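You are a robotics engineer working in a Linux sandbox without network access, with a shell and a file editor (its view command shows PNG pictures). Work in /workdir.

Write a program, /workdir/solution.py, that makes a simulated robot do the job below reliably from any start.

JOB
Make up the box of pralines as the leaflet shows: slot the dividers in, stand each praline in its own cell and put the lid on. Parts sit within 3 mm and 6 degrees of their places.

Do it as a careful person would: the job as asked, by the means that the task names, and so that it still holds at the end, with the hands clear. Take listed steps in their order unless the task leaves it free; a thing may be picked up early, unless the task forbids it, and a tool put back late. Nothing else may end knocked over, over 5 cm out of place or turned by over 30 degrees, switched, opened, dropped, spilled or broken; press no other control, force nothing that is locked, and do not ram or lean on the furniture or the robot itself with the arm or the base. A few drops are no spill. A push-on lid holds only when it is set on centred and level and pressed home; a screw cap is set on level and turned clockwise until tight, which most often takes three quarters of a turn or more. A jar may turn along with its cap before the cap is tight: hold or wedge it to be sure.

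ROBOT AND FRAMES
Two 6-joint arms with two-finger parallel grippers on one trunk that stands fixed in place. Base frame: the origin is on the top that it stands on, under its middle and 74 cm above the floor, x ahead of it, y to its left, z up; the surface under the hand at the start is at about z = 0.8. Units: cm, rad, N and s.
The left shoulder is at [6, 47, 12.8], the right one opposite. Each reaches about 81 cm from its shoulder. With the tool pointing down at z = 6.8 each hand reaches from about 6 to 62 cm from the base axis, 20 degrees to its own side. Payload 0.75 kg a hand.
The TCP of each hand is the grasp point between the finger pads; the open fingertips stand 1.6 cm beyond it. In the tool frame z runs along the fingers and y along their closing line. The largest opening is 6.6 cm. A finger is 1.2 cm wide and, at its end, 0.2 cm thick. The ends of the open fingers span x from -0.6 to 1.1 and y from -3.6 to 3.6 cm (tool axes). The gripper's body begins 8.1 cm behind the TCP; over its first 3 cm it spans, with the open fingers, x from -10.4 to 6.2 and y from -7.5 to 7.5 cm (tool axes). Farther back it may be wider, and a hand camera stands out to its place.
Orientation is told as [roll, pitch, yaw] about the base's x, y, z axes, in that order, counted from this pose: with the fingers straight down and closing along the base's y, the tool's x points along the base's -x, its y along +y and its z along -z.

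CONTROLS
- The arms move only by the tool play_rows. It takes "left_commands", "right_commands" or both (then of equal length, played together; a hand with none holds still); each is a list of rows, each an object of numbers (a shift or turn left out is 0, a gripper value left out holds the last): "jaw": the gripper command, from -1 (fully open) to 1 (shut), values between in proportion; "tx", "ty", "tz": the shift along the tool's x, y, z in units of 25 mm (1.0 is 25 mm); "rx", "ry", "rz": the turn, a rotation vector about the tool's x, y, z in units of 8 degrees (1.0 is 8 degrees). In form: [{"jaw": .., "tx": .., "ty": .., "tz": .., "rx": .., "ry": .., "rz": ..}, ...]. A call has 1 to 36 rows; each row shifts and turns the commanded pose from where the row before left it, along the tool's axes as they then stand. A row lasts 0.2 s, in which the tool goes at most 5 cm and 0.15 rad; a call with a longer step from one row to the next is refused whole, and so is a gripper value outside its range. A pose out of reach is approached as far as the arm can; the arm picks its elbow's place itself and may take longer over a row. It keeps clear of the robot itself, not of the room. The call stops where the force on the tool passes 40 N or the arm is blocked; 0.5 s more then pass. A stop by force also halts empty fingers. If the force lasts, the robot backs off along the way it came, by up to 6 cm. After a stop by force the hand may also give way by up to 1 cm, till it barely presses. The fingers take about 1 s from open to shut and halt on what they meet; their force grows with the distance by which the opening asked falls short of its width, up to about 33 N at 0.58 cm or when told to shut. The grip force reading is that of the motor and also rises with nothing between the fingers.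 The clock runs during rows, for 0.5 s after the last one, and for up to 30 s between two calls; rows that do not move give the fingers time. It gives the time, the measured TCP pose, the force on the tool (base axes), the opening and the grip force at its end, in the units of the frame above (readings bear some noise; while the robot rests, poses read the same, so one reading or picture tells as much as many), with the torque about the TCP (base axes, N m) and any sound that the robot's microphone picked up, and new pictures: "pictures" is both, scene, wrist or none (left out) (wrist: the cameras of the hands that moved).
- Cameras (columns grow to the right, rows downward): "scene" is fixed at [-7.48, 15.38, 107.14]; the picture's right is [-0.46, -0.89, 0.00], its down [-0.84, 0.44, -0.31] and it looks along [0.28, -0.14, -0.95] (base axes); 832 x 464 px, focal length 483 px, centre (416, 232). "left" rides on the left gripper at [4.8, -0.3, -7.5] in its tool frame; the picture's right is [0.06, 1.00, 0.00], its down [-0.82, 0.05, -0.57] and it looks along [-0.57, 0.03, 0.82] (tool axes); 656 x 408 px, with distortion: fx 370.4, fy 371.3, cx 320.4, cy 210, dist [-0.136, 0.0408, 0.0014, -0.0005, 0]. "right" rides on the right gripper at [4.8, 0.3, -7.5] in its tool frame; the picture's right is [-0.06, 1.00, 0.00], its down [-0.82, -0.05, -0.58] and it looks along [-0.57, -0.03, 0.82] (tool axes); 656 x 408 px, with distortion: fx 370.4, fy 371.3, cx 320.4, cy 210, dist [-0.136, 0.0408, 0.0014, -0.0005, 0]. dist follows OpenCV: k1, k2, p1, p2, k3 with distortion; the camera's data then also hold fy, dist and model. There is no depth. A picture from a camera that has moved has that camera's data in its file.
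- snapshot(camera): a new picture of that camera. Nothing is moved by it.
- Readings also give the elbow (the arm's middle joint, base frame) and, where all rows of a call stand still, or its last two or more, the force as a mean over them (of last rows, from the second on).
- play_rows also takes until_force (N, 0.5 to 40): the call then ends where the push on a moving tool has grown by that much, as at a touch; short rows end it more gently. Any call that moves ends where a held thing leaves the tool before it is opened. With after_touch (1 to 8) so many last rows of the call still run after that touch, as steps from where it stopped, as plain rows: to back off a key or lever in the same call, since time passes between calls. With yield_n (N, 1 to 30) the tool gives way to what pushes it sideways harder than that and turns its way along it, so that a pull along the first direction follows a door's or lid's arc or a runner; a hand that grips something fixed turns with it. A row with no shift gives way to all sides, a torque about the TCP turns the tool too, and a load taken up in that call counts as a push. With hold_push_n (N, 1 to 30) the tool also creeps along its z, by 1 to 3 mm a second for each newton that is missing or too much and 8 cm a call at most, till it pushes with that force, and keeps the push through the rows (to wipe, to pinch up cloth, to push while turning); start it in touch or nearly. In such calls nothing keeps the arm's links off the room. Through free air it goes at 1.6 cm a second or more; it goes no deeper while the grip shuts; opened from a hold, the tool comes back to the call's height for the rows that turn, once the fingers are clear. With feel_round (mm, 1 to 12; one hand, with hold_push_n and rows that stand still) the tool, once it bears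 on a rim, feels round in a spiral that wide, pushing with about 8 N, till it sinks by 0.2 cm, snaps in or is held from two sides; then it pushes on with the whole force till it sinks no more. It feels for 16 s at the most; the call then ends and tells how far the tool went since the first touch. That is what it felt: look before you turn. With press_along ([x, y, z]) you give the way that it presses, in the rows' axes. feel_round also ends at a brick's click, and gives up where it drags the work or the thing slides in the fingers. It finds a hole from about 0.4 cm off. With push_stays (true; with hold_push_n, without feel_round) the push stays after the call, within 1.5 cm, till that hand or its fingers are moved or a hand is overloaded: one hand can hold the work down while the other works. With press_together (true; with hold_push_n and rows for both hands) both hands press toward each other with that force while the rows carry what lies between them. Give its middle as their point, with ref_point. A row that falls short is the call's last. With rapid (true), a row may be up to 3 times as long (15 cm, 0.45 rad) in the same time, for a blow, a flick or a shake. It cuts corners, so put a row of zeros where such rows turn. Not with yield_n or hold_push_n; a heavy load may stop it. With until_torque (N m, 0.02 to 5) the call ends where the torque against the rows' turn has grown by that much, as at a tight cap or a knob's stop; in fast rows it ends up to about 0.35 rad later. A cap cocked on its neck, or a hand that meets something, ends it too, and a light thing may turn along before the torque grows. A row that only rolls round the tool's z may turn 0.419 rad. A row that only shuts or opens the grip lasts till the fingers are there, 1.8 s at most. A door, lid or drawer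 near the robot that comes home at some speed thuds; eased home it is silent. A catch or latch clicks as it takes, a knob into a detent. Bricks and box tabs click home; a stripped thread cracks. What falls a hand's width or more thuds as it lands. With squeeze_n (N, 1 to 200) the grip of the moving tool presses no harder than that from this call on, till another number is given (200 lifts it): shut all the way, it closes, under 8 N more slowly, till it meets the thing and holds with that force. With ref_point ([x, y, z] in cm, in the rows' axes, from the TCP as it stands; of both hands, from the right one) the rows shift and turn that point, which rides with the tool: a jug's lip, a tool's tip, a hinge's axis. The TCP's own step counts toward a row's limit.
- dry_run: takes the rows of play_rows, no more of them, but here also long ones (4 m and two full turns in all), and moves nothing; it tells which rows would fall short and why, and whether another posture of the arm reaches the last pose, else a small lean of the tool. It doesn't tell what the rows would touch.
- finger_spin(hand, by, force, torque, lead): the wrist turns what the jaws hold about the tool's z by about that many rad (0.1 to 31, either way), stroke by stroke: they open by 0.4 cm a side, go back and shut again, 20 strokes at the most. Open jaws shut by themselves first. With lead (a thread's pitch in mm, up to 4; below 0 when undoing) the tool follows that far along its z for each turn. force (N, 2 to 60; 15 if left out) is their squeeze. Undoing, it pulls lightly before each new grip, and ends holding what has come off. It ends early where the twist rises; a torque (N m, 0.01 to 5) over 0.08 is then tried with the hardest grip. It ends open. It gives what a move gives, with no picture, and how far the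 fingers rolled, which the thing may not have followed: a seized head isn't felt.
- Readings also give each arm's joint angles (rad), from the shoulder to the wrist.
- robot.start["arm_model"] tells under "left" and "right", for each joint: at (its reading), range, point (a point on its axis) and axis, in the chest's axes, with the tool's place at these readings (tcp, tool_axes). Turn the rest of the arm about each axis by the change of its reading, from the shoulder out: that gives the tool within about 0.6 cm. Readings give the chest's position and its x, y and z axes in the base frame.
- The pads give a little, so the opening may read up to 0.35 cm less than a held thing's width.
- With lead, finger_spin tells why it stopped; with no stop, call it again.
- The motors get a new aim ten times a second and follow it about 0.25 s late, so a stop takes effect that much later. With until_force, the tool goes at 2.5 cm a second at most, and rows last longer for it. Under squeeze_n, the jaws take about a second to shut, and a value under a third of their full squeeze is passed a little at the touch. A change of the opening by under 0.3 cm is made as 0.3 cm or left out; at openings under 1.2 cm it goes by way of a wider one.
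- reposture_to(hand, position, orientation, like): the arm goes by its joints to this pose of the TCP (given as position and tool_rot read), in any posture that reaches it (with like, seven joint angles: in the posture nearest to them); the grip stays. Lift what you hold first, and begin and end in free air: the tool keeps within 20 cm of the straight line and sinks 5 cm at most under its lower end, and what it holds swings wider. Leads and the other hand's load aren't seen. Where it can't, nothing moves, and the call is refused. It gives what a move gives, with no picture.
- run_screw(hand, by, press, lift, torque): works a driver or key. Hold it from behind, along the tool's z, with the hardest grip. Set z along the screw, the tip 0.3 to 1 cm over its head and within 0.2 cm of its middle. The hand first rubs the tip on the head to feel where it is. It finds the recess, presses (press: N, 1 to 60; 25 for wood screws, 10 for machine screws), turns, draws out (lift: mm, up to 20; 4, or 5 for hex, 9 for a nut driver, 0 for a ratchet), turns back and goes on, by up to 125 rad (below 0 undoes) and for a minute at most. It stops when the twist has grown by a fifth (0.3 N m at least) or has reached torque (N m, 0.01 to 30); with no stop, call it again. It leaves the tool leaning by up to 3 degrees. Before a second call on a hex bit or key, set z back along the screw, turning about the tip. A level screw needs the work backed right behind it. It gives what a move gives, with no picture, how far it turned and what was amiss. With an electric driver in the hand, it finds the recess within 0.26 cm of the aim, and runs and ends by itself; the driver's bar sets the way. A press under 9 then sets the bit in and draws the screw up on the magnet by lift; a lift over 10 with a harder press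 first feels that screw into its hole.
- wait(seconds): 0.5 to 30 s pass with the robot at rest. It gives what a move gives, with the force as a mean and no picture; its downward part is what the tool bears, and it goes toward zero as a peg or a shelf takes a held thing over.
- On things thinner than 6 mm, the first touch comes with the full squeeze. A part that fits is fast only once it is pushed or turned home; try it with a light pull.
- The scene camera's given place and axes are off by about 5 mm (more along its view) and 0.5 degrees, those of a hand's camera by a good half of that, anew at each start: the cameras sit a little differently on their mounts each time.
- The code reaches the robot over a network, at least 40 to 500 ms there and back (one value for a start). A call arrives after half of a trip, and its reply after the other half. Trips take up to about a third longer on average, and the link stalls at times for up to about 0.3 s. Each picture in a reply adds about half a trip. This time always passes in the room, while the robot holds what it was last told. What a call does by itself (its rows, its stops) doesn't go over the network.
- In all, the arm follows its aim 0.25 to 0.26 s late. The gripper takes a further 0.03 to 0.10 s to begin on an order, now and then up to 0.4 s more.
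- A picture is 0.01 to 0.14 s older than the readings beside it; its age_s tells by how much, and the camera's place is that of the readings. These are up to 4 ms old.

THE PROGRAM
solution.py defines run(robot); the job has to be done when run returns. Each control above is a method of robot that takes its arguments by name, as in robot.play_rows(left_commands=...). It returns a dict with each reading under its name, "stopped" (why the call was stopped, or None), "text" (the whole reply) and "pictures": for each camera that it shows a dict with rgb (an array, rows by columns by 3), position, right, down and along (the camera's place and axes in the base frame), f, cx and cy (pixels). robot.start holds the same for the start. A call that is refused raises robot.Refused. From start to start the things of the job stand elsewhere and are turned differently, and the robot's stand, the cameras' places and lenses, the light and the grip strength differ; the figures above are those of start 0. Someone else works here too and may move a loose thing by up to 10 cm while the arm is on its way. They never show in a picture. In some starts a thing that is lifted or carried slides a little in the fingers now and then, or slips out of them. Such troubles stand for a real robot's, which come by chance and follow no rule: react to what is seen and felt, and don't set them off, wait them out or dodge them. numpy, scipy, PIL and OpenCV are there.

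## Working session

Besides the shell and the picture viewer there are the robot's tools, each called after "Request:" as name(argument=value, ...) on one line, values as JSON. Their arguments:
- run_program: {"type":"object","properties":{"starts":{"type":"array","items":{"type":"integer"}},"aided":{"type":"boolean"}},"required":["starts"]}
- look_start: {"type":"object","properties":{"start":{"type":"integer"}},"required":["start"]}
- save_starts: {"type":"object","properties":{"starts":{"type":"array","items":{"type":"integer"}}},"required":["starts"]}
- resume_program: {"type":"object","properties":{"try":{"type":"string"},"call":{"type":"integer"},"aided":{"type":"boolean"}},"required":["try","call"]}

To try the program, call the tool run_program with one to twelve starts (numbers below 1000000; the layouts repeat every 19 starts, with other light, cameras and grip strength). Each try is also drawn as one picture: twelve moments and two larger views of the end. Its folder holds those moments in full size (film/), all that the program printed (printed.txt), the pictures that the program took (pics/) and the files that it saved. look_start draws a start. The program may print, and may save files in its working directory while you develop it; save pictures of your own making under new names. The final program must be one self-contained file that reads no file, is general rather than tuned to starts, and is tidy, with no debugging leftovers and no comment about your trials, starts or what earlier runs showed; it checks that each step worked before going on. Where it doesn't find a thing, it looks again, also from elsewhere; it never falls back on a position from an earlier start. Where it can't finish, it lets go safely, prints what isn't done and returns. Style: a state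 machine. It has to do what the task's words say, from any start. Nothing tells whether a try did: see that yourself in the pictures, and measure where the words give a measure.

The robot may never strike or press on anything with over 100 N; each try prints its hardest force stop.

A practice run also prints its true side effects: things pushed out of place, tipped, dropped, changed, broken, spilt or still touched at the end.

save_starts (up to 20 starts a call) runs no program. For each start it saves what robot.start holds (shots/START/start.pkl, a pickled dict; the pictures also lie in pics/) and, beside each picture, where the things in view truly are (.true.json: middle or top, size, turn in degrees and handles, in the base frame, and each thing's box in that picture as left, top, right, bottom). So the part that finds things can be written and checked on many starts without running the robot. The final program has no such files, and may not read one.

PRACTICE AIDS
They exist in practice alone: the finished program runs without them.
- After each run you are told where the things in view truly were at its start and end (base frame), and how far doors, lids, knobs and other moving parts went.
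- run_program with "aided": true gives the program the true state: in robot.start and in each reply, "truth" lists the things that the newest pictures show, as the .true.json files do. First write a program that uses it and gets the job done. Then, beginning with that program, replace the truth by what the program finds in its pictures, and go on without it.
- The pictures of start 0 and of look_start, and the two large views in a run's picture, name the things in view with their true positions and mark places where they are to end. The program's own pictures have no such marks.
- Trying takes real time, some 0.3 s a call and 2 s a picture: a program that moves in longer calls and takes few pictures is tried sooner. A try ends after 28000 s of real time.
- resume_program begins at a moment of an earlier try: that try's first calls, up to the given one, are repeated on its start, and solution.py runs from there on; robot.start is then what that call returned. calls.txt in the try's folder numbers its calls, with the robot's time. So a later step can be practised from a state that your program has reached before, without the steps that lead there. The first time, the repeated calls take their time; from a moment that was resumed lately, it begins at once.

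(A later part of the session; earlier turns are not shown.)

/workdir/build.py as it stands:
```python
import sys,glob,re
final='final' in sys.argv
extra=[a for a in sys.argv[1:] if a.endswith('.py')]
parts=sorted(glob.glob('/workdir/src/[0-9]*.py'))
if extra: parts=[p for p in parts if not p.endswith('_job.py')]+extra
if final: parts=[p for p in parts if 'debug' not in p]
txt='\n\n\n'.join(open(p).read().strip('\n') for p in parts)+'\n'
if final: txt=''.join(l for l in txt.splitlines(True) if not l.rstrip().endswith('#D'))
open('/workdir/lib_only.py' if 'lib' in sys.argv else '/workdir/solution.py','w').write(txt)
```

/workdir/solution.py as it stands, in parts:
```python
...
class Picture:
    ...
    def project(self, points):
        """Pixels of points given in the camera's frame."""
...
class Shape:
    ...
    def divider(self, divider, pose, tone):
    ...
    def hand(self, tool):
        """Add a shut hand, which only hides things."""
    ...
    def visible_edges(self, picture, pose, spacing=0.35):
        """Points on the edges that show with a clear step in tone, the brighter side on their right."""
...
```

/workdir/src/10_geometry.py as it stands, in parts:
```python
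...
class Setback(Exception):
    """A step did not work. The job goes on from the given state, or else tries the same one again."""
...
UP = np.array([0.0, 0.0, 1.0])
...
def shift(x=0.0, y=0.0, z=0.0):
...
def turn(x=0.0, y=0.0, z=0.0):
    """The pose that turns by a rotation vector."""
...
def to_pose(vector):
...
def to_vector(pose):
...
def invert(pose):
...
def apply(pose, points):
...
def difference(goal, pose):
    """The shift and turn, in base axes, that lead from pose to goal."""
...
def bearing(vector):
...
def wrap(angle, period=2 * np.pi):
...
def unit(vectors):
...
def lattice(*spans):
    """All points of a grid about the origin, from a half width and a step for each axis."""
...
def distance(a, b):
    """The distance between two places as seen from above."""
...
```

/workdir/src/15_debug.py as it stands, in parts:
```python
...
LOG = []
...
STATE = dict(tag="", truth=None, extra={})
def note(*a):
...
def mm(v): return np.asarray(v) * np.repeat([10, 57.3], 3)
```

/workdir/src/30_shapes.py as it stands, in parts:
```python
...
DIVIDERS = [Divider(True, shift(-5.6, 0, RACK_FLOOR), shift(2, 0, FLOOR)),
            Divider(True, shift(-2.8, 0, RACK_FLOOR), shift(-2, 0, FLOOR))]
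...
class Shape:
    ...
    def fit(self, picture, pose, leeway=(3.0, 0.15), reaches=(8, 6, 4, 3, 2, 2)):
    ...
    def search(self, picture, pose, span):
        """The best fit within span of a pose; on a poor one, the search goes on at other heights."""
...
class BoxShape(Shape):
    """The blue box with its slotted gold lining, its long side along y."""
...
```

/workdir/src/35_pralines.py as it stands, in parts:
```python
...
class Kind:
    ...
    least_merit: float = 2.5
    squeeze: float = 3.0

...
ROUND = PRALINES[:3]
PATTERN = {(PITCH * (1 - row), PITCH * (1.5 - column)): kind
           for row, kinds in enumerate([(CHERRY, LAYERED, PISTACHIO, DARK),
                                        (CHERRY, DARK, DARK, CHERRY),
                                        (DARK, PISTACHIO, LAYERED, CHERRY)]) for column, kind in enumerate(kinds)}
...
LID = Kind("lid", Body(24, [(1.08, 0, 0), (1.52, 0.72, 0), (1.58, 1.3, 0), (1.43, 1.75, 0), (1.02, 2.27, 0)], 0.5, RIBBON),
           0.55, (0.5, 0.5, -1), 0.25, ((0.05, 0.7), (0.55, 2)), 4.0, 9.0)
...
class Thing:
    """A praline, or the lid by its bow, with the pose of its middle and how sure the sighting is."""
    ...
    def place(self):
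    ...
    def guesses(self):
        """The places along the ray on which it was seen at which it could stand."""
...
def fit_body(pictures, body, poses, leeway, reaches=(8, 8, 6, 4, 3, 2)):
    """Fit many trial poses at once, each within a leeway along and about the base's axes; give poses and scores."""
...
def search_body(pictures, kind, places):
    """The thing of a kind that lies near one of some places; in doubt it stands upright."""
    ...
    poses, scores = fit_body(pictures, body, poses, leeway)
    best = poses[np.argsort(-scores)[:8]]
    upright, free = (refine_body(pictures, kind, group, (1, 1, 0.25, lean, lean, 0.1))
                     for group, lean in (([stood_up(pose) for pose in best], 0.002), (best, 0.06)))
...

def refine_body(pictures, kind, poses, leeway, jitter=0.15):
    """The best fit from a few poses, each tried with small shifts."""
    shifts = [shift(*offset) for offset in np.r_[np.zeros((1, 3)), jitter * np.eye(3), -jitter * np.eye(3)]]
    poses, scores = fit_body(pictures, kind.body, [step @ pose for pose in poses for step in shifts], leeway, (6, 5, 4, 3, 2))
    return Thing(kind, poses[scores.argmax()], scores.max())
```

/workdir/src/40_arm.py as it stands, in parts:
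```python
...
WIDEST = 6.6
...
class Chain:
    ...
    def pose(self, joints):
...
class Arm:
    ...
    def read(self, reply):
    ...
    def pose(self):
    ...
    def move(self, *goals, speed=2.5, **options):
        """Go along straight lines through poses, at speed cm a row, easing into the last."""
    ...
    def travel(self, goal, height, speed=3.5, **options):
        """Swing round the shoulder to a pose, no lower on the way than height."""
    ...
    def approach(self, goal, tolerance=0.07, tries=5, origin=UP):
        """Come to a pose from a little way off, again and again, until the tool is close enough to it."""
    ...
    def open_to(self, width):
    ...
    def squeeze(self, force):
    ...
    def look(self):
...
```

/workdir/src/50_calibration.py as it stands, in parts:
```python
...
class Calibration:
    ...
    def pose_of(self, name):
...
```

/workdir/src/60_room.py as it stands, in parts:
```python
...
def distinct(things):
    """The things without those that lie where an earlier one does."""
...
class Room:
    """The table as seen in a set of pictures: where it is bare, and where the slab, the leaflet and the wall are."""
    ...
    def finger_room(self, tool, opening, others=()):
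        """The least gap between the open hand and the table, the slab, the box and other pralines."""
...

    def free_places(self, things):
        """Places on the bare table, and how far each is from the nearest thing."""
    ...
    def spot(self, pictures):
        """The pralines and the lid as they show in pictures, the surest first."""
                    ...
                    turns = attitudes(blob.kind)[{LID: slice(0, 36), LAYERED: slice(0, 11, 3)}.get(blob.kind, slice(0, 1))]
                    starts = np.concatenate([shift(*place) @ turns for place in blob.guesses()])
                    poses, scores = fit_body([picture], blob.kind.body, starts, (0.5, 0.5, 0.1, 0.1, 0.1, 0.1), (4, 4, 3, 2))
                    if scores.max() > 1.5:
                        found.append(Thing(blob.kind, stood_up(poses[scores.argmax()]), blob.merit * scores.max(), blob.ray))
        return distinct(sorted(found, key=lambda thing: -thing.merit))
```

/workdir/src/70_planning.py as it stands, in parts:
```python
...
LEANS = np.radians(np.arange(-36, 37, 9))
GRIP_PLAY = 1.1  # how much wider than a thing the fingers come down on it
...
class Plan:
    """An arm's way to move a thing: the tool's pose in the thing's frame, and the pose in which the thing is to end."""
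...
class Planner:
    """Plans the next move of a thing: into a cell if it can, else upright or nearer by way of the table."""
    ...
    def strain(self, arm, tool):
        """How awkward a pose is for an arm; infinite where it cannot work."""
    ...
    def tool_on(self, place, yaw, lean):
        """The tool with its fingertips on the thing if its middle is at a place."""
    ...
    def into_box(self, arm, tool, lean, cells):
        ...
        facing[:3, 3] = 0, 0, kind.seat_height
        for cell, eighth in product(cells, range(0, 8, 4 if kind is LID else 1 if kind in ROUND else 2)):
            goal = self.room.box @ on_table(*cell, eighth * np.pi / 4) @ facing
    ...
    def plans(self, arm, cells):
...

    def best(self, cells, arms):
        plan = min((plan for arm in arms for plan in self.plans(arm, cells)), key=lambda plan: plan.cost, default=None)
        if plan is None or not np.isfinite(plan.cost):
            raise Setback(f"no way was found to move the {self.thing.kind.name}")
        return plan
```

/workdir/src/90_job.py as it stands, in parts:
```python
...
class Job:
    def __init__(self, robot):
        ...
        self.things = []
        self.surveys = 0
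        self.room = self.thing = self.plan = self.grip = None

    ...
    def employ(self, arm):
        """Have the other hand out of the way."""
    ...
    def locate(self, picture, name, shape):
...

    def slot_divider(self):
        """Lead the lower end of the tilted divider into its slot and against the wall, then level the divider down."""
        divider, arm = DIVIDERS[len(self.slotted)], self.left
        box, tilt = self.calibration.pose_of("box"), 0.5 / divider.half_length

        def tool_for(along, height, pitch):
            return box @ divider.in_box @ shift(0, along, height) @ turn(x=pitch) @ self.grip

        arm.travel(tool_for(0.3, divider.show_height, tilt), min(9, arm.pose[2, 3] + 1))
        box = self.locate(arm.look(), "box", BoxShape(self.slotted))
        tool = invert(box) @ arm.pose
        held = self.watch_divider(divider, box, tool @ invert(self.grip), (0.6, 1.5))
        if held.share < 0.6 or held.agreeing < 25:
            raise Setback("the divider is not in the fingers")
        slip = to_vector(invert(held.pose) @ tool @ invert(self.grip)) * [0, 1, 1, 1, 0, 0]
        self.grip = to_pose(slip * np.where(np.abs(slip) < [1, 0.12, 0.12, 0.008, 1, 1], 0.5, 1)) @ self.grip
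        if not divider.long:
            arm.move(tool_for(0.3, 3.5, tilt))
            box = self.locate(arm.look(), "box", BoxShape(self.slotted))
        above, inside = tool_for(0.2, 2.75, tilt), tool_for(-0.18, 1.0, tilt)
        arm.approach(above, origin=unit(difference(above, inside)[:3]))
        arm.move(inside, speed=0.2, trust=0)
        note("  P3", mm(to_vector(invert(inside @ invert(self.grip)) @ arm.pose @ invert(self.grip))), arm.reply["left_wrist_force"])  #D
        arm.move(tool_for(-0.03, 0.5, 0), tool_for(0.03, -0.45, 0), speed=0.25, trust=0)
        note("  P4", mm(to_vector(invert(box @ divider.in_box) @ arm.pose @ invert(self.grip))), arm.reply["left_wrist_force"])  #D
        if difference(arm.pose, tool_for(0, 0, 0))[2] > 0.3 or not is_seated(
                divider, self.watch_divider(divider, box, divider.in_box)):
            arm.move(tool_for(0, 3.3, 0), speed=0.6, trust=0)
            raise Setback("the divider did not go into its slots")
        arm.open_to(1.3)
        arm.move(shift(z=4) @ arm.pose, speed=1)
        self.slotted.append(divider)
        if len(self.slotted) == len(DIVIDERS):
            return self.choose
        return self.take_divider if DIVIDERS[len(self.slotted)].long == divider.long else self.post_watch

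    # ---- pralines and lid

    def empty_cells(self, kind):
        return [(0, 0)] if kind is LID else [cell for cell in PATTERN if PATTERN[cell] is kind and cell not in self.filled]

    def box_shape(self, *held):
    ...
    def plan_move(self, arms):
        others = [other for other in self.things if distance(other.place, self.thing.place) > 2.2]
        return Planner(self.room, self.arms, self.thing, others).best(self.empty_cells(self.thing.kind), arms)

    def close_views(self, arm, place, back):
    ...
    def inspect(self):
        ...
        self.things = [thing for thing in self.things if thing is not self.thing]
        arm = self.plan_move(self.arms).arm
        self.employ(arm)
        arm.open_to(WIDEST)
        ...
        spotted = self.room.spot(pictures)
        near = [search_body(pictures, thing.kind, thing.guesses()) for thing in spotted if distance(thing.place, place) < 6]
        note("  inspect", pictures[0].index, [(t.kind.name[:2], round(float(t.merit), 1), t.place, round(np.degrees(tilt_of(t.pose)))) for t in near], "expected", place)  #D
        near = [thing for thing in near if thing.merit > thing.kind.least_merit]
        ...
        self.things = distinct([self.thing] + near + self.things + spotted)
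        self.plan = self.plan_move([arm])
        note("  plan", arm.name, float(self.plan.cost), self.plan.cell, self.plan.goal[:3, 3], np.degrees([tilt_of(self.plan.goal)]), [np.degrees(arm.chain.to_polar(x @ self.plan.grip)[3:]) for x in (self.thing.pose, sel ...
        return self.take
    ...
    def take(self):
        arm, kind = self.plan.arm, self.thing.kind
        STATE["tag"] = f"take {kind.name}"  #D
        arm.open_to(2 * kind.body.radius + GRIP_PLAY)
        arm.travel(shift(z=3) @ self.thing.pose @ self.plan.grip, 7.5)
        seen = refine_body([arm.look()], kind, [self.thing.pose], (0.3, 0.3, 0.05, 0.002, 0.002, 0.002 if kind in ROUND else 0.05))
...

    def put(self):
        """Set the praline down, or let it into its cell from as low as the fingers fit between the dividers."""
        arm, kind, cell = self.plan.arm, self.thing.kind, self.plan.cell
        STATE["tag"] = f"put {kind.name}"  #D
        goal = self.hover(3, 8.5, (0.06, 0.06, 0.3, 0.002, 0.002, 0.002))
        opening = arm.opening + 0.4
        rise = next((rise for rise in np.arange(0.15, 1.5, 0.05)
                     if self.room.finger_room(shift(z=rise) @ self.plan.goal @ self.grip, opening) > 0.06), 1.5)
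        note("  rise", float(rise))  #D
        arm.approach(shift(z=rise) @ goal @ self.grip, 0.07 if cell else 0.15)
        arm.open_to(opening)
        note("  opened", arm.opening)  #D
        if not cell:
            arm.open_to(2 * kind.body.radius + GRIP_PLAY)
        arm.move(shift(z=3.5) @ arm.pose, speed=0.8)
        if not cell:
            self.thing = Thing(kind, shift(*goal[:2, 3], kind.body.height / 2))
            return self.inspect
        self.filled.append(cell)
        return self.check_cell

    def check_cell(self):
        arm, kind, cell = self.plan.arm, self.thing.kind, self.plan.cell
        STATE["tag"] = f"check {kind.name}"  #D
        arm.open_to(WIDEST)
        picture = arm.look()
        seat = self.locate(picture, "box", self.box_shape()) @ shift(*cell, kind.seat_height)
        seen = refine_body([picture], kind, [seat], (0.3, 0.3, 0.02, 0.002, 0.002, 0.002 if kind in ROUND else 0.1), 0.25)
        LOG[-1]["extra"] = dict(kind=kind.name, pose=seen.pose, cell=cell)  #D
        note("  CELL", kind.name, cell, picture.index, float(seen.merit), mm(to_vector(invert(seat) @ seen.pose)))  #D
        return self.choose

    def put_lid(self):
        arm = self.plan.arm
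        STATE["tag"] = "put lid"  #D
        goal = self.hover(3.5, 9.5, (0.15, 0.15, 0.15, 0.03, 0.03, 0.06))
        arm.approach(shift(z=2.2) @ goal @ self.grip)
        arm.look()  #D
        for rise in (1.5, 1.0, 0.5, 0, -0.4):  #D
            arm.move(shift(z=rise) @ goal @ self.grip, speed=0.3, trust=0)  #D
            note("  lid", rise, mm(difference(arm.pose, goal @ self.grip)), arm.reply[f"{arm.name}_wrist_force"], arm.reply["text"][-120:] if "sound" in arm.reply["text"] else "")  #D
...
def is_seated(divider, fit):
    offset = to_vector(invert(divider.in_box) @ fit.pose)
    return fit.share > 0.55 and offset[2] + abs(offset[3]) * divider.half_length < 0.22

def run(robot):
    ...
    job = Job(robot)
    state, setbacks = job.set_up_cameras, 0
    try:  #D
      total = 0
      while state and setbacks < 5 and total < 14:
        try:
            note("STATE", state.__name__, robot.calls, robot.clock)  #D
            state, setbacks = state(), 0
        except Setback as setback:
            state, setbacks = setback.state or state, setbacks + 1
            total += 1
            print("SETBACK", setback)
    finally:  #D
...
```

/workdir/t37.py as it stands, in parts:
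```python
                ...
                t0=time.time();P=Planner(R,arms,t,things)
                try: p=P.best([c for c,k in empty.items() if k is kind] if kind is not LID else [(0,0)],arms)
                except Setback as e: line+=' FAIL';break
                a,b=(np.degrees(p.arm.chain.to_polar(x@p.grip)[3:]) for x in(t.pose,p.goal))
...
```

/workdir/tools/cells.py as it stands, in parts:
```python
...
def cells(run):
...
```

View /workdir/v/a.png

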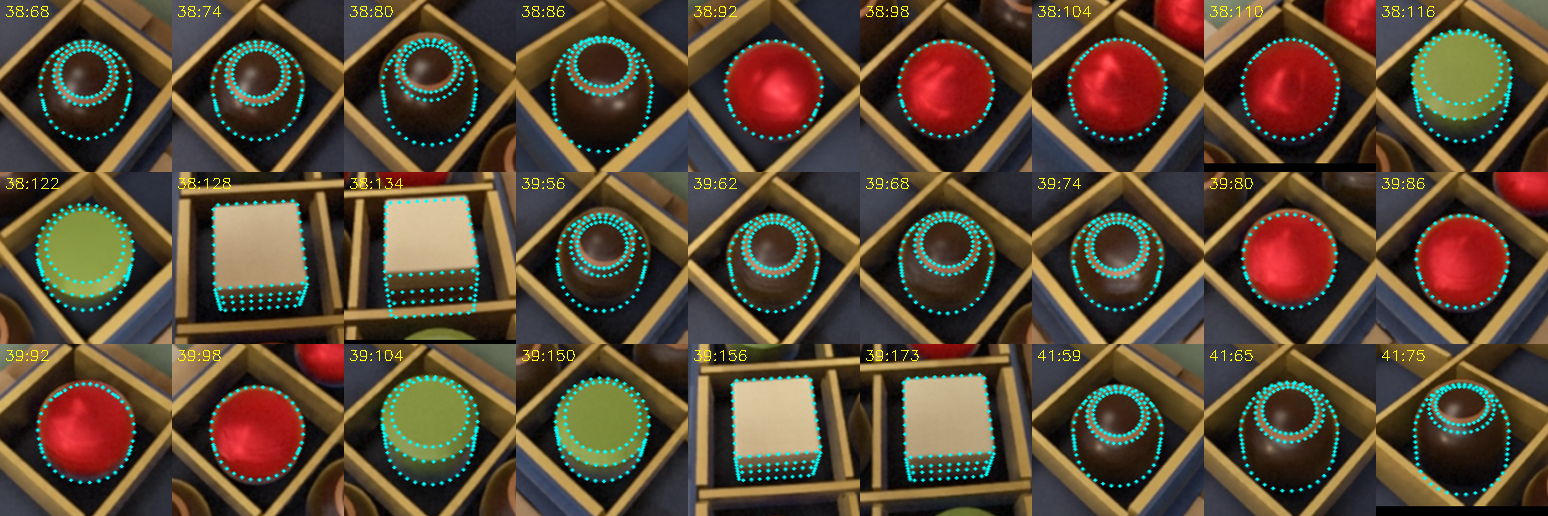

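```bash
cd /workdir && cat > t39.py <<'EOF'
exec(open('/workdir/tools/cells.py').read().split("if __name__")[0])
for run in sys.argv[1:]:
    st,log,get=load(run);lines=open(glob.glob(f'/workdir/runs/{run}')[0]+'/printed.txt').read().split('\n')
    for i,e,get,d,t in cells(run):
        h=log[i-1];p=get(i-1);est=h['extra']['pose'][:3,3]
        ln=[l for l in lines if l.startswith(f'  locate box {i-1} ')][0]
        b=true_box(log,i)
        T=[q for q in h['truth'] if q['name']==e['kind'] and distance(q['centre'],b[:2]+e['cell'])<1.5 and q['centre'][2]>4]
        if not T or d is None: continue
        # box as seen in this picture
        box0=shift(*(np.r_[e['pose'][:2,3]-e['cell'],0]))
        f=BoxShape(DIVIDERS,[est-box0[:3,3]]+[(*c,2.35) for c in PATTERN if c!=e['cell']]).search(p,invert(p.pose)@box0,.4)
        q=get(i);f2=BoxShape(DIVIDERS,[(*c,2.35) for c in PATTERN]).search(q,invert(q.pose)@box0,.4)
        rel=apply(invert(p.pose@f.pose),est);tr=np.array(T[0]['centre'])-[*b[:2],0]
        tool=p.arm.pose;yaw=bearing(tool[:3,1])-np.pi/2;R=turn(z=-yaw)[:3,:3]
        lean=np.degrees(np.arcsin((R@tool[:3,2])[0]))
        inh=apply(invert(tool),est)
        print(run[-2:],i-1,e['kind'][:4],p.arm.name[0],f"lean{lean:3.0f} tilt{T[0]['tilt']:3d} share{f.share:.2f} true-est(fwd,side,up)",R@(tr-rel)*10,'hover off',(R@(tr-[*e['cell'],0]))[:2]*10,'landed',(R@np.r_[d,0])[:2],'in hand',inh)
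EOF
python t39.py 018_start38 018_start39 018_start41
```

```text
38 67 dark r lean  0 tilt  1 share0.91 true-est(fwd,side,up) [ 0.61 -0.33 -0.16] hover off [0.7  3.54] landed [ 0.71 -0.71] in hand [0.26 0.06 1.37]
38 73 dark r lean  0 tilt  1 share0.82 true-est(fwd,side,up) [0.93 0.62 0.39] hover off [2.11 0.73] landed [2.11 0.73] in hand [ 0.17 -0.07  1.26]
38 79 dark r lean  8 tilt  0 share0.79 true-est(fwd,side,up) [ 1.04 -0.74  0.35] hover off [-0.71  3.54] landed [ 3.54 -0.71] in hand [0.25 0.07 1.39]
38 85 dark l lean 19 tilt  1 share0.96 true-est(fwd,side,up) [0.91 0.41 0.55] hover off [2.11 0.73] landed [-0.01  1.41] in hand [ 0.21 -0.    1.25]
38 91 cher l lean  0 tilt  1 share0.81 true-est(fwd,side,up) [-0.8   0.66  0.26] hover off [-0.01  4.24] landed [-1.41 -1.42] in hand [0.19 0.08 1.2 ]
38 97 cher r lean  0 tilt  0 share0.95 true-est(fwd,side,up) [-0.18  0.34 -1.18] hover off [0.01 4.24] landed [ 1.41 -0.  ] in hand [ 0.16 -0.02  1.08]
38 103 cher r lean 19 tilt  1 share0.85 true-est(fwd,side,up) [ 1.64  1.05 -1.54] hover off [1.42 2.83] landed [2.12 0.71] in hand [ 0.09 -0.06  0.85]
38 109 cher r lean 18 tilt  0 share0.72 true-est(fwd,side,up) [1.36 0.05 0.24] hover off [0.   4.24] landed [2.12 0.71] in hand [ 0.39 -0.06  1.24]
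38 115 pist r lean  9 tilt  0 share0.77 true-est(fwd,side,up) [ 1.   -0.09 -0.77] hover off [-1.05  3.89] landed [1.06 0.35] in hand [ 0.23 -0.    1.75]
38 121 pist l lean  0 tilt  0 share0.79 true-est(fwd,side,up) [-0.83  0.61  1.06] hover off [-1.07  1.76] landed [-1.77  1.05] in hand [ 0.14 -0.07  1.77]
38 133 laye r lean 18 tilt  0 share0.95 true-est(fwd,side,up) [-0.05  0.05  0.29] hover off [1.5  1.01] landed [0.5 0. ] in hand [0.28 0.   1.69]
39 55 dark r lean  0 tilt  0 share0.76 true-est(fwd,side,up) [0.77 0.37 0.63] hover off [3.47 3.6 ] landed [4.24 0.08] in hand [ 0.33 -0.07  1.32]
39 61 dark r lean  0 tilt  1 share0.81 true-est(fwd,side,up) [ 0.63 -0.21  0.62] hover off [0.3  5.31] landed [1.06 0.36] in hand [ 0.24 -0.07  0.96]
39 67 dark r lean  1 tilt  1 share0.81 true-est(fwd,side,up) [ 0.77 -0.3   0.1 ] hover off [2.06 4.98] landed [2.83 0.04] in hand [ 0.17 -0.    1.35]
39 73 dark l lean  0 tilt  1 share0.89 true-est(fwd,side,up) [-0.47 -0.33  1.32] hover off [-2.86  2.8 ] landed [-0.7  -0.72] in hand [0.21 0.01 1.1 ]
39 79 cher r lean -0 tilt  0 share0.73 true-est(fwd,side,up) [ 0.53  1.1  -1.03] hover off [3.1  5.35] landed [0.34 1.07] in hand [ 0.31 -0.09  1.2 ]
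39 85 cher r lean  0 tilt  1 share0.92 true-est(fwd,side,up) [-1.11  1.32  1.78] hover off [2.4  6.04] landed [-2.49  1.03] in hand [ 0.17 -0.08  1.27]
39 91 cher r lean  9 tilt  0 share0.82 true-est(fwd,side,up) [ 1.33 -0.27  1.05] hover off [1.34 5.67] landed [ 2.13 -0.68] in hand [ 0.33 -0.    1.45]
39 97 cher r lean  0 tilt  0 share0.81 true-est(fwd,side,up) [-1.4   0.26  1.17] hover off [0.69 0.72] landed [-1.41 -0.03] in hand [0.28 0.   1.3 ]
39 103 pist r lean 10 tilt  1 share0.60 true-est(fwd,side,up) [ 2.17 -0.1  -0.32] hover off [5.97 3.95] landed [ 3.19 -0.32] in hand [0.3  0.   1.79]
39 149 pist r lean  0 tilt  1 share0.75 true-est(fwd,side,up) [ 0.28 -0.4  -4.84] hover off [-1.79  3.17] landed [-0.36  0.35] in hand [ 0.02 -0.06  1.6 ]
39 172 laye r lean -0 tilt  0 share0.69 true-est(fwd,side,up) [0.7  0.21 0.32] hover off [-2.96 -2.05] landed [1.   0.02] in hand [0.24 0.   1.7 ]
41 58 dark r lean  9 tilt  0 share0.77 true-est(fwd,side,up) [ 0.23  0.48 -0.38] hover off [0.78 4.94] landed [-0. -0.] in hand [ 0.13 -0.    1.34]
41 64 dark r lean 10 tilt  2 share0.89 true-est(fwd,side,up) [ 0.94 -1.46 -0.16] hover off [1.87 5.27] landed [2.48 0.31] in hand [ 0.18 -0.    1.28]
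41 74 dark r lean 27 tilt  1 share0.83 true-est(fwd,side,up) [ 0.8   0.07 -0.08] hover off [1.82 3.87] landed [ 6.01 -0.43] in hand [0.11 0.   1.38]
```

```bash
cd /workdir && ls -la --time-style=full-iso runs/018_start39 | head -8; ls -la --time-style=full-iso solution.py; cat > t40.py <<'EOF'
exec(open('tools/pral.py').read())
ims=[];labs=[]
for run,idx in [('018_start75',(48,49,51)),('018_start41',None),('018_start38',None)]:
    st,log,get=load(run)
    if idx is None:
        w=[i for i,l in enumerate(log) if 'div' in l['extra']];idx=[w[6],w[6]+1,w[7]] if '41' in run else [w[5],w[10],w[11]]
    for i in idx:
        p=get(i);im=bgr(p,.8);e=p.extra
        if 'div' in e:
            sc=BoxShape(DIVIDERS[:e['k']]);sc.edges=[];sc.divider(DIVIDERS[e['k']],e['div'],.8);sc.hand(e['tool'])
            P,D=sc.visible_edges(p,e['box'],.25);uv=p.project(apply(e['box'],P));c=uv.mean(0).astype(int)
            im=dots(cv2.resize(im,None,fx=2,fy=2,interpolation=cv2.INTER_CUBIC),uv,s=2,r=.9);x0,y0=np.clip(c*2-[260,160],0,[1312-520,816-320]);im=im[y0:y0+320,x0:x0+520]
        else: im=cv2.resize(im,(520,320))
        ims.append(np.ascontiguousarray(im[::-1,::-1]));labs.append(f"{run[-2:]}:{i} {p.tag}")
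mont(ims,'v/a.png',cols=3,scale=1,labels=labs)
EOF
python t40.py
```

```text
total 2200
drwxr-xr-x  4 agent agent    4096 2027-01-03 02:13:39.702524559 +0000 .
drwxr-xr-x 42 agent agent    4096 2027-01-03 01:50:31.506813676 +0000 ..
-rw-r--r--  1 agent agent   12709 1970-01-01 00:00:00.000000000 +0000 calls.txt
drwxr-xr-x  2 agent agent    4096 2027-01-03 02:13:39.662524557 +0000 film
-rw-r--r--  1 agent agent 1412505 1970-01-01 00:00:00.000000000 +0000 film.png
-rw-r--r--  1 agent agent   72860 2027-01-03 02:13:12.569294901 +0000 lags.pkl
-rw-r--r--  1 agent agent  599641 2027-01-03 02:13:12.562523567 +0000 log.pkl
-rw-r--r-- 1 agent agent 85402 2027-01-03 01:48:52.119105390 +0000 solution.py
```

View /workdir/v/a.png

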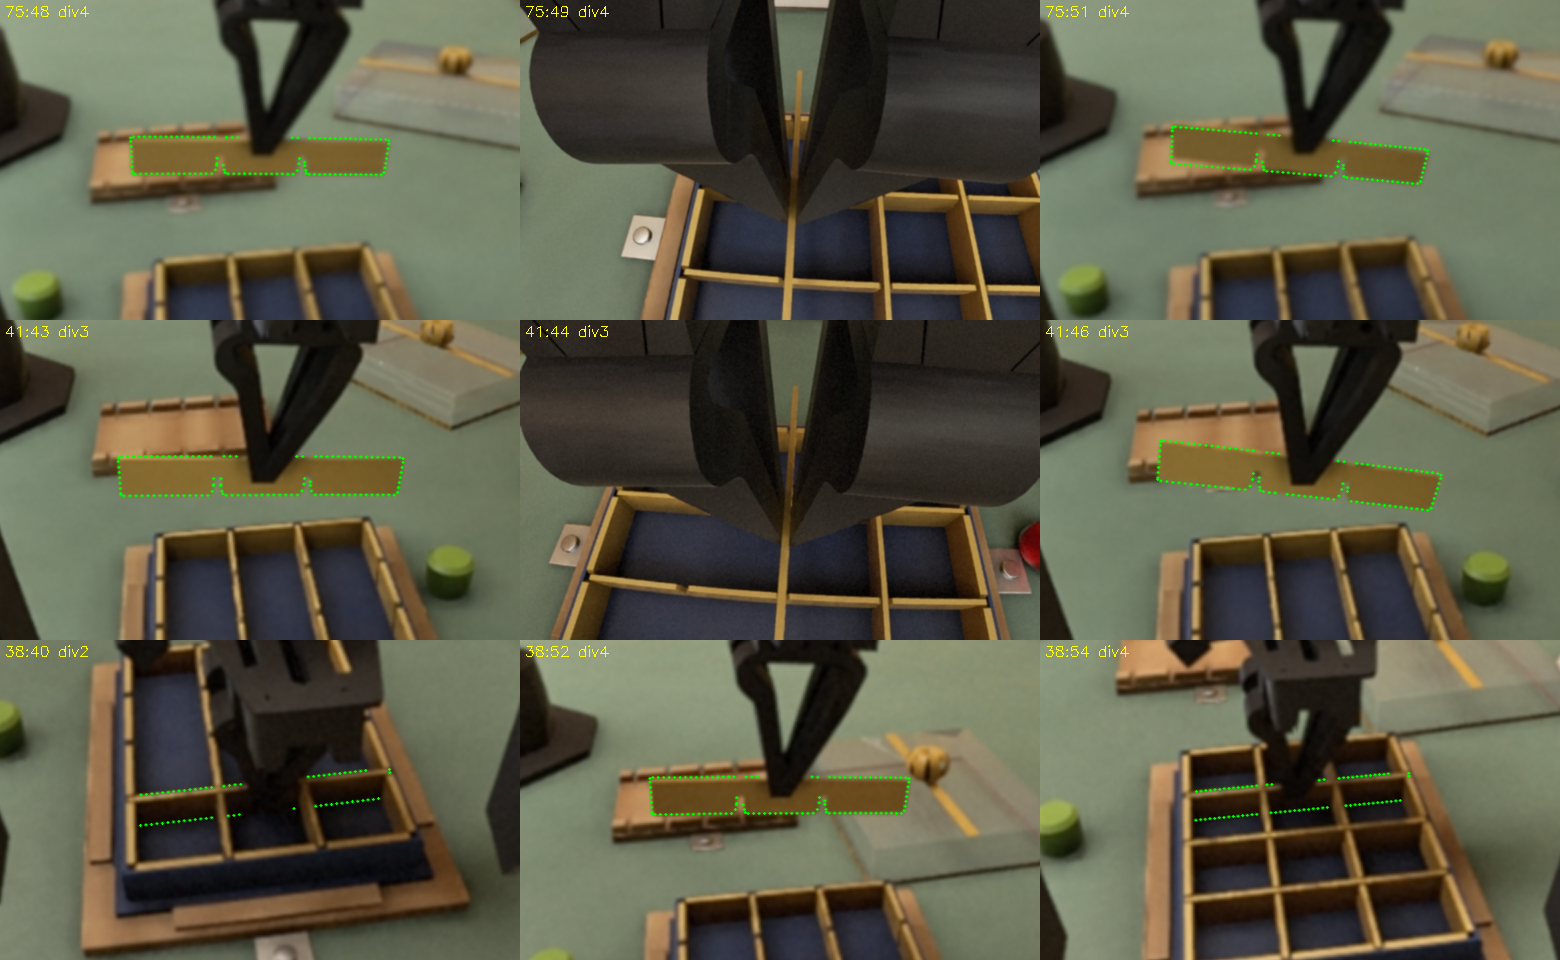

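```bash
cd /workdir && python - <<'EOF'
def rep(p,*pairs):
    s=open(p).read()
    for a,b in pairs:
        assert a in s,(p,a)
        s=s.replace(a,b)
    open(p,'w').write(s)
rep('src/70_planning.py',
("for cell, eighth in product(cells, range(0, 8, 4 if kind is LID else 1 if kind in ROUND else 2)):","for cell, eighth in product(cells, (2, 6) if kind is LID else range(0, 8, 1 if kind in ROUND else 2)):"),
('''    def best(self, cells, arms):
        plan = min((plan for arm in arms for plan in self.plans(arm, cells)), key=lambda plan: plan.cost, default=None)
        if plan is None or not np.isfinite(plan.cost):
            raise Setback(f"no way was found to move the {self.thing.kind.name}")
        return plan
''','''    def centrings(self, arm, cell, across):
        """Grips on the thing where it stands that close along a bearing."""
        for side, lean in product((-1, 1), LEANS[2:-1]):
            tool = self.tool_on(self.thing.place, across + side * np.pi / 2, lean)
            yield Plan(self.strain(arm, tool), arm, invert(self.thing.pose) @ tool, self.thing.pose, cell)


def best_plan(plans):
    return min((plan for plan in plans if np.isfinite(plan.cost)), key=lambda plan: plan.cost, default=None)
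'''))
rep('src/35_pralines.py',
('''def refine_body(pictures, kind, poses, leeway, jitter=0.15):
    """The best fit from a few poses, each tried with small shifts."""
    shifts = [shift(*offset) for offset in np.r_[np.zeros((1, 3)), jitter * np.eye(3), -jitter * np.eye(3)]]
''','''def refine_body(pictures, kind, poses, leeway, span=0.15):
    """The best fit from a few poses, each tried with shifts of up to span along the axes in which it is free."""
    shifts = [shift(*offset) for offset in lattice(*((span * (free > 0.2), 0.15) for free in leeway[:3]))]
'''),("squeeze: float = 3.0","squeeze: float = 2.5"),
("    best = poses[np.argsort(-scores)[:8]]\n","    best = poses[np.argsort(-scores)[:5]]\n"),
("(1, 1, 0.25, lean, lean, 0.1))","(1, 1, 0.2, lean, lean, 0.1))"))
rep('src/60_room.py',
('''                    starts = np.concatenate([shift(*place) @ turns for place in blob.guesses()])
                    poses, scores = fit_body([picture], blob.kind.body, starts, (0.5, 0.5, 0.1, 0.1, 0.1, 0.1), (4, 4, 3, 2))
''','''                    starts = np.concatenate([shift(*place) @ turns for place in blob.guesses()])
                    reach = round(170 / np.linalg.norm(blob.place - picture.pose[:3, 3]))
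                    poses, scores = fit_body([picture], blob.kind.body, starts, (0.5, 0.5, 0.1, 0.1, 0.1, 0.1),
                                             [max(2, int(reach * share)) for share in (1, 1, 0.7, 0.45, 0.3)])
'''),
('''    def free_places(self''','''    def least_rise(self, tool, opening):
        """How much a tool has to be raised for its fingers to fit."""
        return next((rise for rise in np.arange(0, 2, 0.05) if self.finger_room(shift(z=rise) @ tool, opening) > 0.02), 2)

    def free_places(self'''))
s=open('src/90_job.py').read()
a=s.index('    def slot_divider');b=s.index('    # ---- pralines and lid')
s=s[:a]+'''    def slot_divider(self):
        """Lead the lower end of the tilted divider into its slot and against the wall, then level the divider down."""
        divider, arm = DIVIDERS[len(self.slotted)], self.left
        box, tilt, aside = self.calibration.pose_of("box"), 0.5 / divider.half_length, 0.08 * np.sin(2.1 * self.setbacks)

        def tool_for(along, height, pitch, slot=divider.in_box):
            return box @ slot @ shift(aside, along, height) @ turn(x=pitch) @ self.grip

        def miss(goal):
            return difference(arm.pose, goal)[:3] @ (box @ divider.in_box)[:3, :3]

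        arm.travel(tool_for(0.3, divider.show_height, tilt, (divider if divider.long else DIVIDERS[2]).in_box), min(9, arm.pose[2, 3] + 1))
        box = self.locate(arm.look(), "box", BoxShape(self.slotted))
        tool = invert(box) @ arm.pose
        held = self.watch_divider(divider, box, tool @ invert(self.grip), (0.6, 1.5))
        if held.share < 0.45 or held.agreeing < 25:
            raise Setback("the divider is not in the fingers")
        slip = to_vector(invert(held.pose) @ tool @ invert(self.grip)) * [0, 1, 1, 1, 0, 0]
        self.grip = to_pose(slip * np.where(np.abs(slip) < [1, 0.15, 0.15, 0.008, 1, 1], 0.5, 1)) @ self.grip
        if not divider.long:
            arm.move(tool_for(0.3, 3.5, tilt))
            box = self.locate(arm.look(), "box", BoxShape(self.slotted))
        above, inside = tool_for(0.2, 2.75, tilt), tool_for(-0.2, 1.45, tilt)
        arm.approach(above, origin=unit(difference(above, inside)[:3]))
        arm.move(inside, speed=0.2, trust=0)
        note("  P2", 10 * miss(inside), arm.reply["left_wrist_force"])  #D
        aside -= 0.8 * miss(inside)[0]
        arm.move(tool_for(-0.22, 0.95, 0.8 * tilt), tool_for(-0.03, 0.45, 0), speed=0.2, trust=0)
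        note("  P3", 10 * (miss(tool_for(-0.03, 0.45, 0)) + [aside, 0, 0]), arm.reply["left_wrist_force"])  #D
        if miss(tool_for(0, 0.45, 0))[2] < 0.35:
            arm.move(tool_for(0.03, -0.45, 0), speed=0.25, trust=0)
        note("  P4", mm(to_vector(invert(box @ divider.in_box) @ arm.pose @ invert(self.grip))), arm.reply["left_wrist_force"])  #D
        if miss(tool_for(0, 0, 0))[2] > 0.3 or not is_seated(divider, self.watch_divider(divider, box, divider.in_box)):
            arm.move(tool_for(0, 3.3, 0), speed=0.6, trust=0)
            raise Setback("the divider did not go into its slots")
        arm.open_to(1.3)
        arm.move(shift(z=4) @ arm.pose, speed=1)
        self.slotted.append(divider)
        self.setbacks = 0
        if len(self.slotted) == len(DIVIDERS):
            return self.choose
        return self.take_divider if DIVIDERS[len(self.slotted)].long == divider.long else self.post_watch

'''+s[b:]
a=s.index('    def put(self)');b=s.index('    def put_lid')
s=s[:a]+'''    def put(self):
        """Set the praline down, on the table or as deep in its cell as the fingers fit between the dividers."""
        arm, kind, cell = self.plan.arm, self.thing.kind, self.plan.cell
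        STATE["tag"] = f"put {kind.name}"  #D
        goal = self.hover(3, 8.5, (0.06, 0.06, 0.3, 0.002, 0.002, 0.002))
        rise = max(0.1, self.room.least_rise(self.plan.goal @ self.grip, arm.opening + 0.1))
        arm.approach(shift(z=rise + 0.45) @ goal @ self.grip, 0.06 if cell else 0.15)
        arm.move(shift(z=rise) @ goal @ self.grip, speed=0.25, trust=0)
        note("  down", float(rise), mm(difference(arm.pose, shift(z=rise) @ goal @ self.grip))[:3], arm.reply[f"{arm.name}_wrist_force"])  #D
        arm.open_to(arm.opening + 0.34 if cell else 2 * kind.body.radius + GRIP_PLAY)
        note("  opened", arm.opening, mm(difference(arm.pose, shift(z=rise) @ goal @ self.grip))[:3])  #D
        arm.move(shift(z=0.8) @ arm.pose, shift(z=3.5) @ arm.pose, speed=0.6, trust=0)
        if not cell:
            self.thing = Thing(kind, shift(*goal[:2, 3], kind.body.height / 2))
            return self.inspect
        self.filled.append(cell)
        self.centrings = 0
        return self.check_cell

    def see_cell(self):
        """The middle of the cell as the hand over it sees it, and the praline in it."""
        kind, picture = self.thing.kind, self.plan.arm.look()
        seat = self.locate(picture, "box", self.box_shape()) @ shift(*self.plan.cell, kind.seat_height)
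        seen = refine_body([picture], kind, [seat], (0.3, 0.3, 0.02, 0.002, 0.002, 0.002 if kind in ROUND else 0.1), 0.45)
        LOG[-1]["extra"] = dict(kind=kind.name, pose=seen.pose, cell=self.plan.cell)  #D
        note("  CELL", kind.name, self.plan.cell, picture.index, float(seen.merit), mm(to_vector(invert(seat) @ seen.pose)))  #D
        return seat, seen

    def check_cell(self):
        kind, cell = self.thing.kind, self.plan.cell
        STATE["tag"] = f"check {kind.name}"  #D
        self.plan.arm.open_to(WIDEST)
        seat, seen = self.see_cell()
        self.offset = to_vector(invert(seat) @ seen.pose)
        if (np.hypot(*self.offset[:2]) > 0.19 or abs(self.offset[5]) > 0.06) and self.centrings < 4:
            return self.centre
        self.setbacks = 0
        return self.choose

    def centre(self):
        """Push a praline into the middle of its cell by closing the fingers on its top."""
        kind, cell, across = self.thing.kind, self.plan.cell, bearing(self.offset)
        STATE["tag"] = f"centre {kind.name}"  #D
        self.centrings += 1
        seat = self.room.box @ shift(*cell, kind.seat_height)
        across = bearing(seat[:3, 0]) + (across if kind in ROUND else across - wrap(across, np.pi / 2))
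        planner = Planner(self.room, self.arms, Thing(kind, seat), [])
        plan = best_plan(plan for arm in self.arms for plan in planner.centrings(arm, cell, across))
        if plan is None:
            return self.choose
        self.plan, arm = plan, plan.arm
        opening = 2 * (kind.body.radius + np.hypot(*self.offset[:2])) + 0.3
        rise = self.room.least_rise(seat @ plan.grip, opening)
        self.employ(arm)
        arm.open_to(opening)
        arm.travel(shift(z=3) @ seat @ plan.grip, min(8, arm.pose[2, 3]) if distance(arm.pose[:3, 3], seat[:3, 3]) < 2 else 8)
        tool = self.locate(arm.look(), "box", self.box_shape()) @ invert(self.room.box) @ seat @ plan.grip
        arm.approach(shift(z=rise) @ tool, 0.06)
        arm.squeeze(kind.squeeze)
        note("  centre", arm.name, float(rise), arm.opening, arm.grip_force)  #D
        arm.open_to(max(arm.opening + 0.5, opening - 0.4))
        arm.move(shift(z=0.8) @ arm.pose, shift(z=3.5) @ arm.pose, speed=0.6, trust=0)
        return self.check_cell

'''+s[b:]
open('src/90_job.py','w').write(s)
rep('src/90_job.py',
("self.surveys = 0\n","self.surveys = self.setbacks = self.centrings = 0\n"),
("self.plan = self.grip = None","self.plan = self.grip = self.offset = None"),
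('''        return Planner(self.room, self.arms, self.thing, others).best(self.empty_cells(self.thing.kind), arms)
''','''        planner = Planner(self.room, self.arms, self.thing, others)
        return best_plan(plan for arm in arms for plan in planner.plans(arm, self.empty_cells(self.thing.kind)))
'''),
('''        arm = self.plan_move(self.arms).arm
''','''        rough = self.plan_move(self.arms)
        if rough is None:
            raise Setback(f"a {kind.name} is out of reach", self.choose)
        arm = rough.arm
'''),
('''        near = [search_body(pictures, thing.kind, thing.guesses()) for thing in spotted if distance(thing.place, place) < 6]
''','''        seeds = distinct([thing for thing in spotted if distance(thing.place, place) < 6] + [Thing(kind, shift(*place), 0, -UP)])
        near = [search_body(pictures, seed.kind, seed.guesses()) for seed in seeds]
'''),
('''        self.plan = self.plan_move([arm])
''','''        self.plan = self.plan_move([arm]) or self.plan_move(self.arms)
        if self.plan is None:
            self.thing.merit = 0
            raise Setback(f"no way was found to move the {kind.name}", self.choose)
'''),
('''        STATE["tag"] = f"take {kind.name}"  #D
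''','''        STATE["tag"] = f"take {kind.name}"  #D
        self.employ(arm)
'''),
("return fit.share > 0.55 and offset","return fit.share > 0.4 and offset"),
('''    state, setbacks = job.set_up_cameras, 0
''','''    state = job.set_up_cameras
'''),
('''      total = 0
      while state and setbacks < 5 and total < 14:''','''      while state and job.setbacks < 8:'''),
("            state, setbacks = state(), 0\n","            state = state()\n"),
('''            state, setbacks = setback.state or state, setbacks + 1
            total += 1
''','''            state = setback.state or state
            job.setbacks += 1
'''))
rep('t37.py',("try: p=P.best([c for c,k in empty.items() if k is kind] if kind is not LID else [(0,0)],arms)\n                except Setback as e: line+=' FAIL';break","p=best_plan(x for a in arms for x in P.plans(a,[c for c,k in empty.items() if k is kind] if kind is not LID else [(0,0)]))\n                if p is None: line+=' FAIL';break"))
EOF
cat > t41.py <<'EOF'
# replay the inspections of logged runs
exec(open('tools/pral.py').read())
import re
for run in sys.argv[1:]:
    st,log,get=load(run);txt=open(glob.glob(f'/workdir/runs/{run}')[0]+'/printed.txt').read()
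    L=int(run.split('start')[1])%19;bc={1:(21,0),6:(21,0),17:(31,-5),5:(31,-5),0:(31,5),4:(26,5)}.get(L,(31,10))
    R=Room([get(i) for i,l in enumerate(log) if l['tag']=='survey'][:11],shift(*bc))
    for m in re.finditer(r'inspect (\d+) (.*) expected \[(.*)\]',txt):
        i=int(m[1]);place=np.array(m[3].split(),float);pics=[get(i+k) for k in range(3)];kind=KN.get(log[i]['tag'].split()[1],LID);t0=time.time()
        spotted=R.spot(pics);t1=time.time()
        seeds=distinct([t for t in spotted if distance(t.place,place)<6]+[Thing(kind,shift(*place),0,-UP)])
        near=[search_body(pics,s.kind,s.guesses()) for s in seeds]
        T=[t for t in log[i]['truth'] or [] if distance(t['centre'],place)<6 and 'divider' not in t['name']]
        print(i,kind.name[:3],[(t.kind.name[:2],round(float(s.merit)),round(float(t.merit),1),t.place.round(1).tolist(),deg(t.pose)) for s,t in zip(seeds,near)],'| true',[(t['name'][:2],t['centre'],t['tilt']) for t in T],'| far',[(t.kind.name[:2],round(float(t.merit))) for t in spotted if distance(t.place,place)>6 and not any(distance(t.place,q['centre'])<2.5 for q in log[i]['truth'] or [])],round(t1-t0,1),round(time.time()-t1,1))
EOF
python t41.py 018_start41 018_start39 | cut -c1-250
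```

```text
54 dar [('pi', 35, 9.7, [19.3, -26.9, 1.3], 0), ('da', 30, 11.2, [19.2, -32.6, 1.3], 0)] | true [('da', [18.4, -32.8, 1.2], 0), ('pi', [18.5, -27.1, 1.2], 0)] | far [('da', 22)] 0.2 1.4
60 dar [('da', 43, 11.0, [26.5, -16.1, 2.6], 0)] | true [('da', [25.8, -16.4, 2.6], 0)] | far [('la', 13)] 0.3 0.8
66 dar [('da', 18, 8.2, [12.9, -15.4, 0.9], 0)] | true [('da', [12.0, -15.6, 1.2], 0)] | far [('la', 3), ('da', 2)] 0.3 0.7
70 dar [('da', 39, 10.2, [49.7, -8.6, 1.2], 0)] | true [('da', [49.0, -9.1, 1.2], 0)] | far [] 0.2 0.8
76 dar [('da', 0, 0.4, [30.7, 31.7, 1.1], 171)] | true [] | far [('li', 5)] 0.4 0.7
91 dar [('da', 33, 8.2, [12.9, -15.4, 0.9], 0)] | true [('da', [12.0, -15.6, 1.2], 0)] | far [('la', 2), ('da', 2)] 0.3 0.7
106 dar [('da', 39, 8.4, [12.9, -15.4, 0.9], 0)] | true [('da', [12.0, -15.6, 1.2], 0)] | far [('la', 3), ('la', 3), ('la', 3), ('da', 2), ('da', 2), ('da', 2), ('da', 2), ('la', 2)] 0.3 0.7
51 dar [('da', 41, 10.0, [23.7, -22.8, 2.5], 0)] | true [('da', [24.8, -22.0, 2.6], 0)] | far [('la', 14)] 0.3 0.8
57 dar [('da', 28, 8.8, [35.8, -2.2, 1.4], 0)] | true [('da', [36.3, -1.3, 1.2], 0)] | far [] 0.3 0.8
63 dar [('da', 36, 9.2, [33.4, -40.9, 1.1], 0), ('la', 7, 1.1, [28.0, -40.6, 0.8], 0)] | true [('da', [35.2, -40.3, 1.2], 0)] | far [] 0.2 1.5
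69 dar [('da', 35, 7.3, [5.7, -10.3, 1.2], 0)] | true [('da', [6.1, -9.8, 1.2], 0)] | far [] 0.2 0.8
75 che [('ch', 12, 3.4, [15.7, -34.7, 2.3], 0)] | true [('ch', [17.0, -34.1, 2.7], 0)] | far [('la', 10), ('pi', 7)] 0.3 0.5
81 che [('ch', 10, 2.8, [32.6, -18.6, 1.3], 0)] | true [('ch', [33.6, -17.7, 1.3], 0)] | far [('la', 2)] 0.2 0.5
87 che [('ch', 10, 3.0, [38.4, -7.9, 1.4], 0)] | true [('ch', [39.0, -7.0, 1.3], 0)] | far [('da', 3)] 0.2 0.5
93 che [('ch', 9, 2.7, [8.4, -28.8, 1.0], 0)] | true [('ch', [9.2, -28.2, 1.3], 0)] | far [] 0.3 0.5
99 pis [('pi', 23, 9.2, [37.8, -24.4, 1.4], 0)] | true [('pi', [39.1, -23.4, 1.2], 0)] | far [('la', 52)] 0.2 0.7
105 pis [('pi', 17, 7.1, [6.3, -17.3, 1.2], 180)] | true [('pi', [6.8, -16.7, 1.2], 180)] | far [] 0.2 0.7
110 pis [('pi', 7, 7.0, [40.6, -38.6, 1.7], 90)] | true [('pi', [42.4, -37.8, 1.4], 90)] | far [] 0.2 0.7
125 pis [('pi', 7, 7.1, [40.6, -38.6, 1.7], 90)] | true [('pi', [42.4, -37.8, 1.4], 90)] | far [] 0.2 0.7
130 pis [('pi', 18, 9.3, [41.1, -36.0, 1.4], 0)] | true [('pi', [42.8, -35.2, 1.2], 0)] | far [] 0.2 0.7
145 pis [('pi', 32, 9.8, [41.1, -36.0, 1.3], 0)] | true [('pi', [42.8, -35.2, 1.2], 0)] | far [] 0.2 0.7
151 lay [('la', 42, 9.1, [31.4, -27.4, 1.3], 0)] | true [] | far [] 0.2 0.8
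168 lay [('la', 39, 10.3, [1.3, -23.6, 1.1], 0)] | true [('la', [1.8, -23.1, 1.2], 0)] | far [] 0.2 0.9
174 lid [('li', 47, 11.4, [33.5, 30.5, 4.5], 0)] | true [] | far [('la', 2)] 0.3 1.0
```

```bash
cd /workdir && python build.py && python -c "import ast;ast.parse(open('solution.py').read())" && python t37.py 9 | tail -2 | cut -c1-200
```

```text
  pist [50. -6.] t0 | r c2.7 l18/18 tw-30/-17 r1.3 -> (4.0, -2.0) t0 0.1s
  laye [ 37. -21.] t0 | r c1.2 l9/9 tw1/21 r1.3 -> (-4.0, -2.0) t0 0.1s
```

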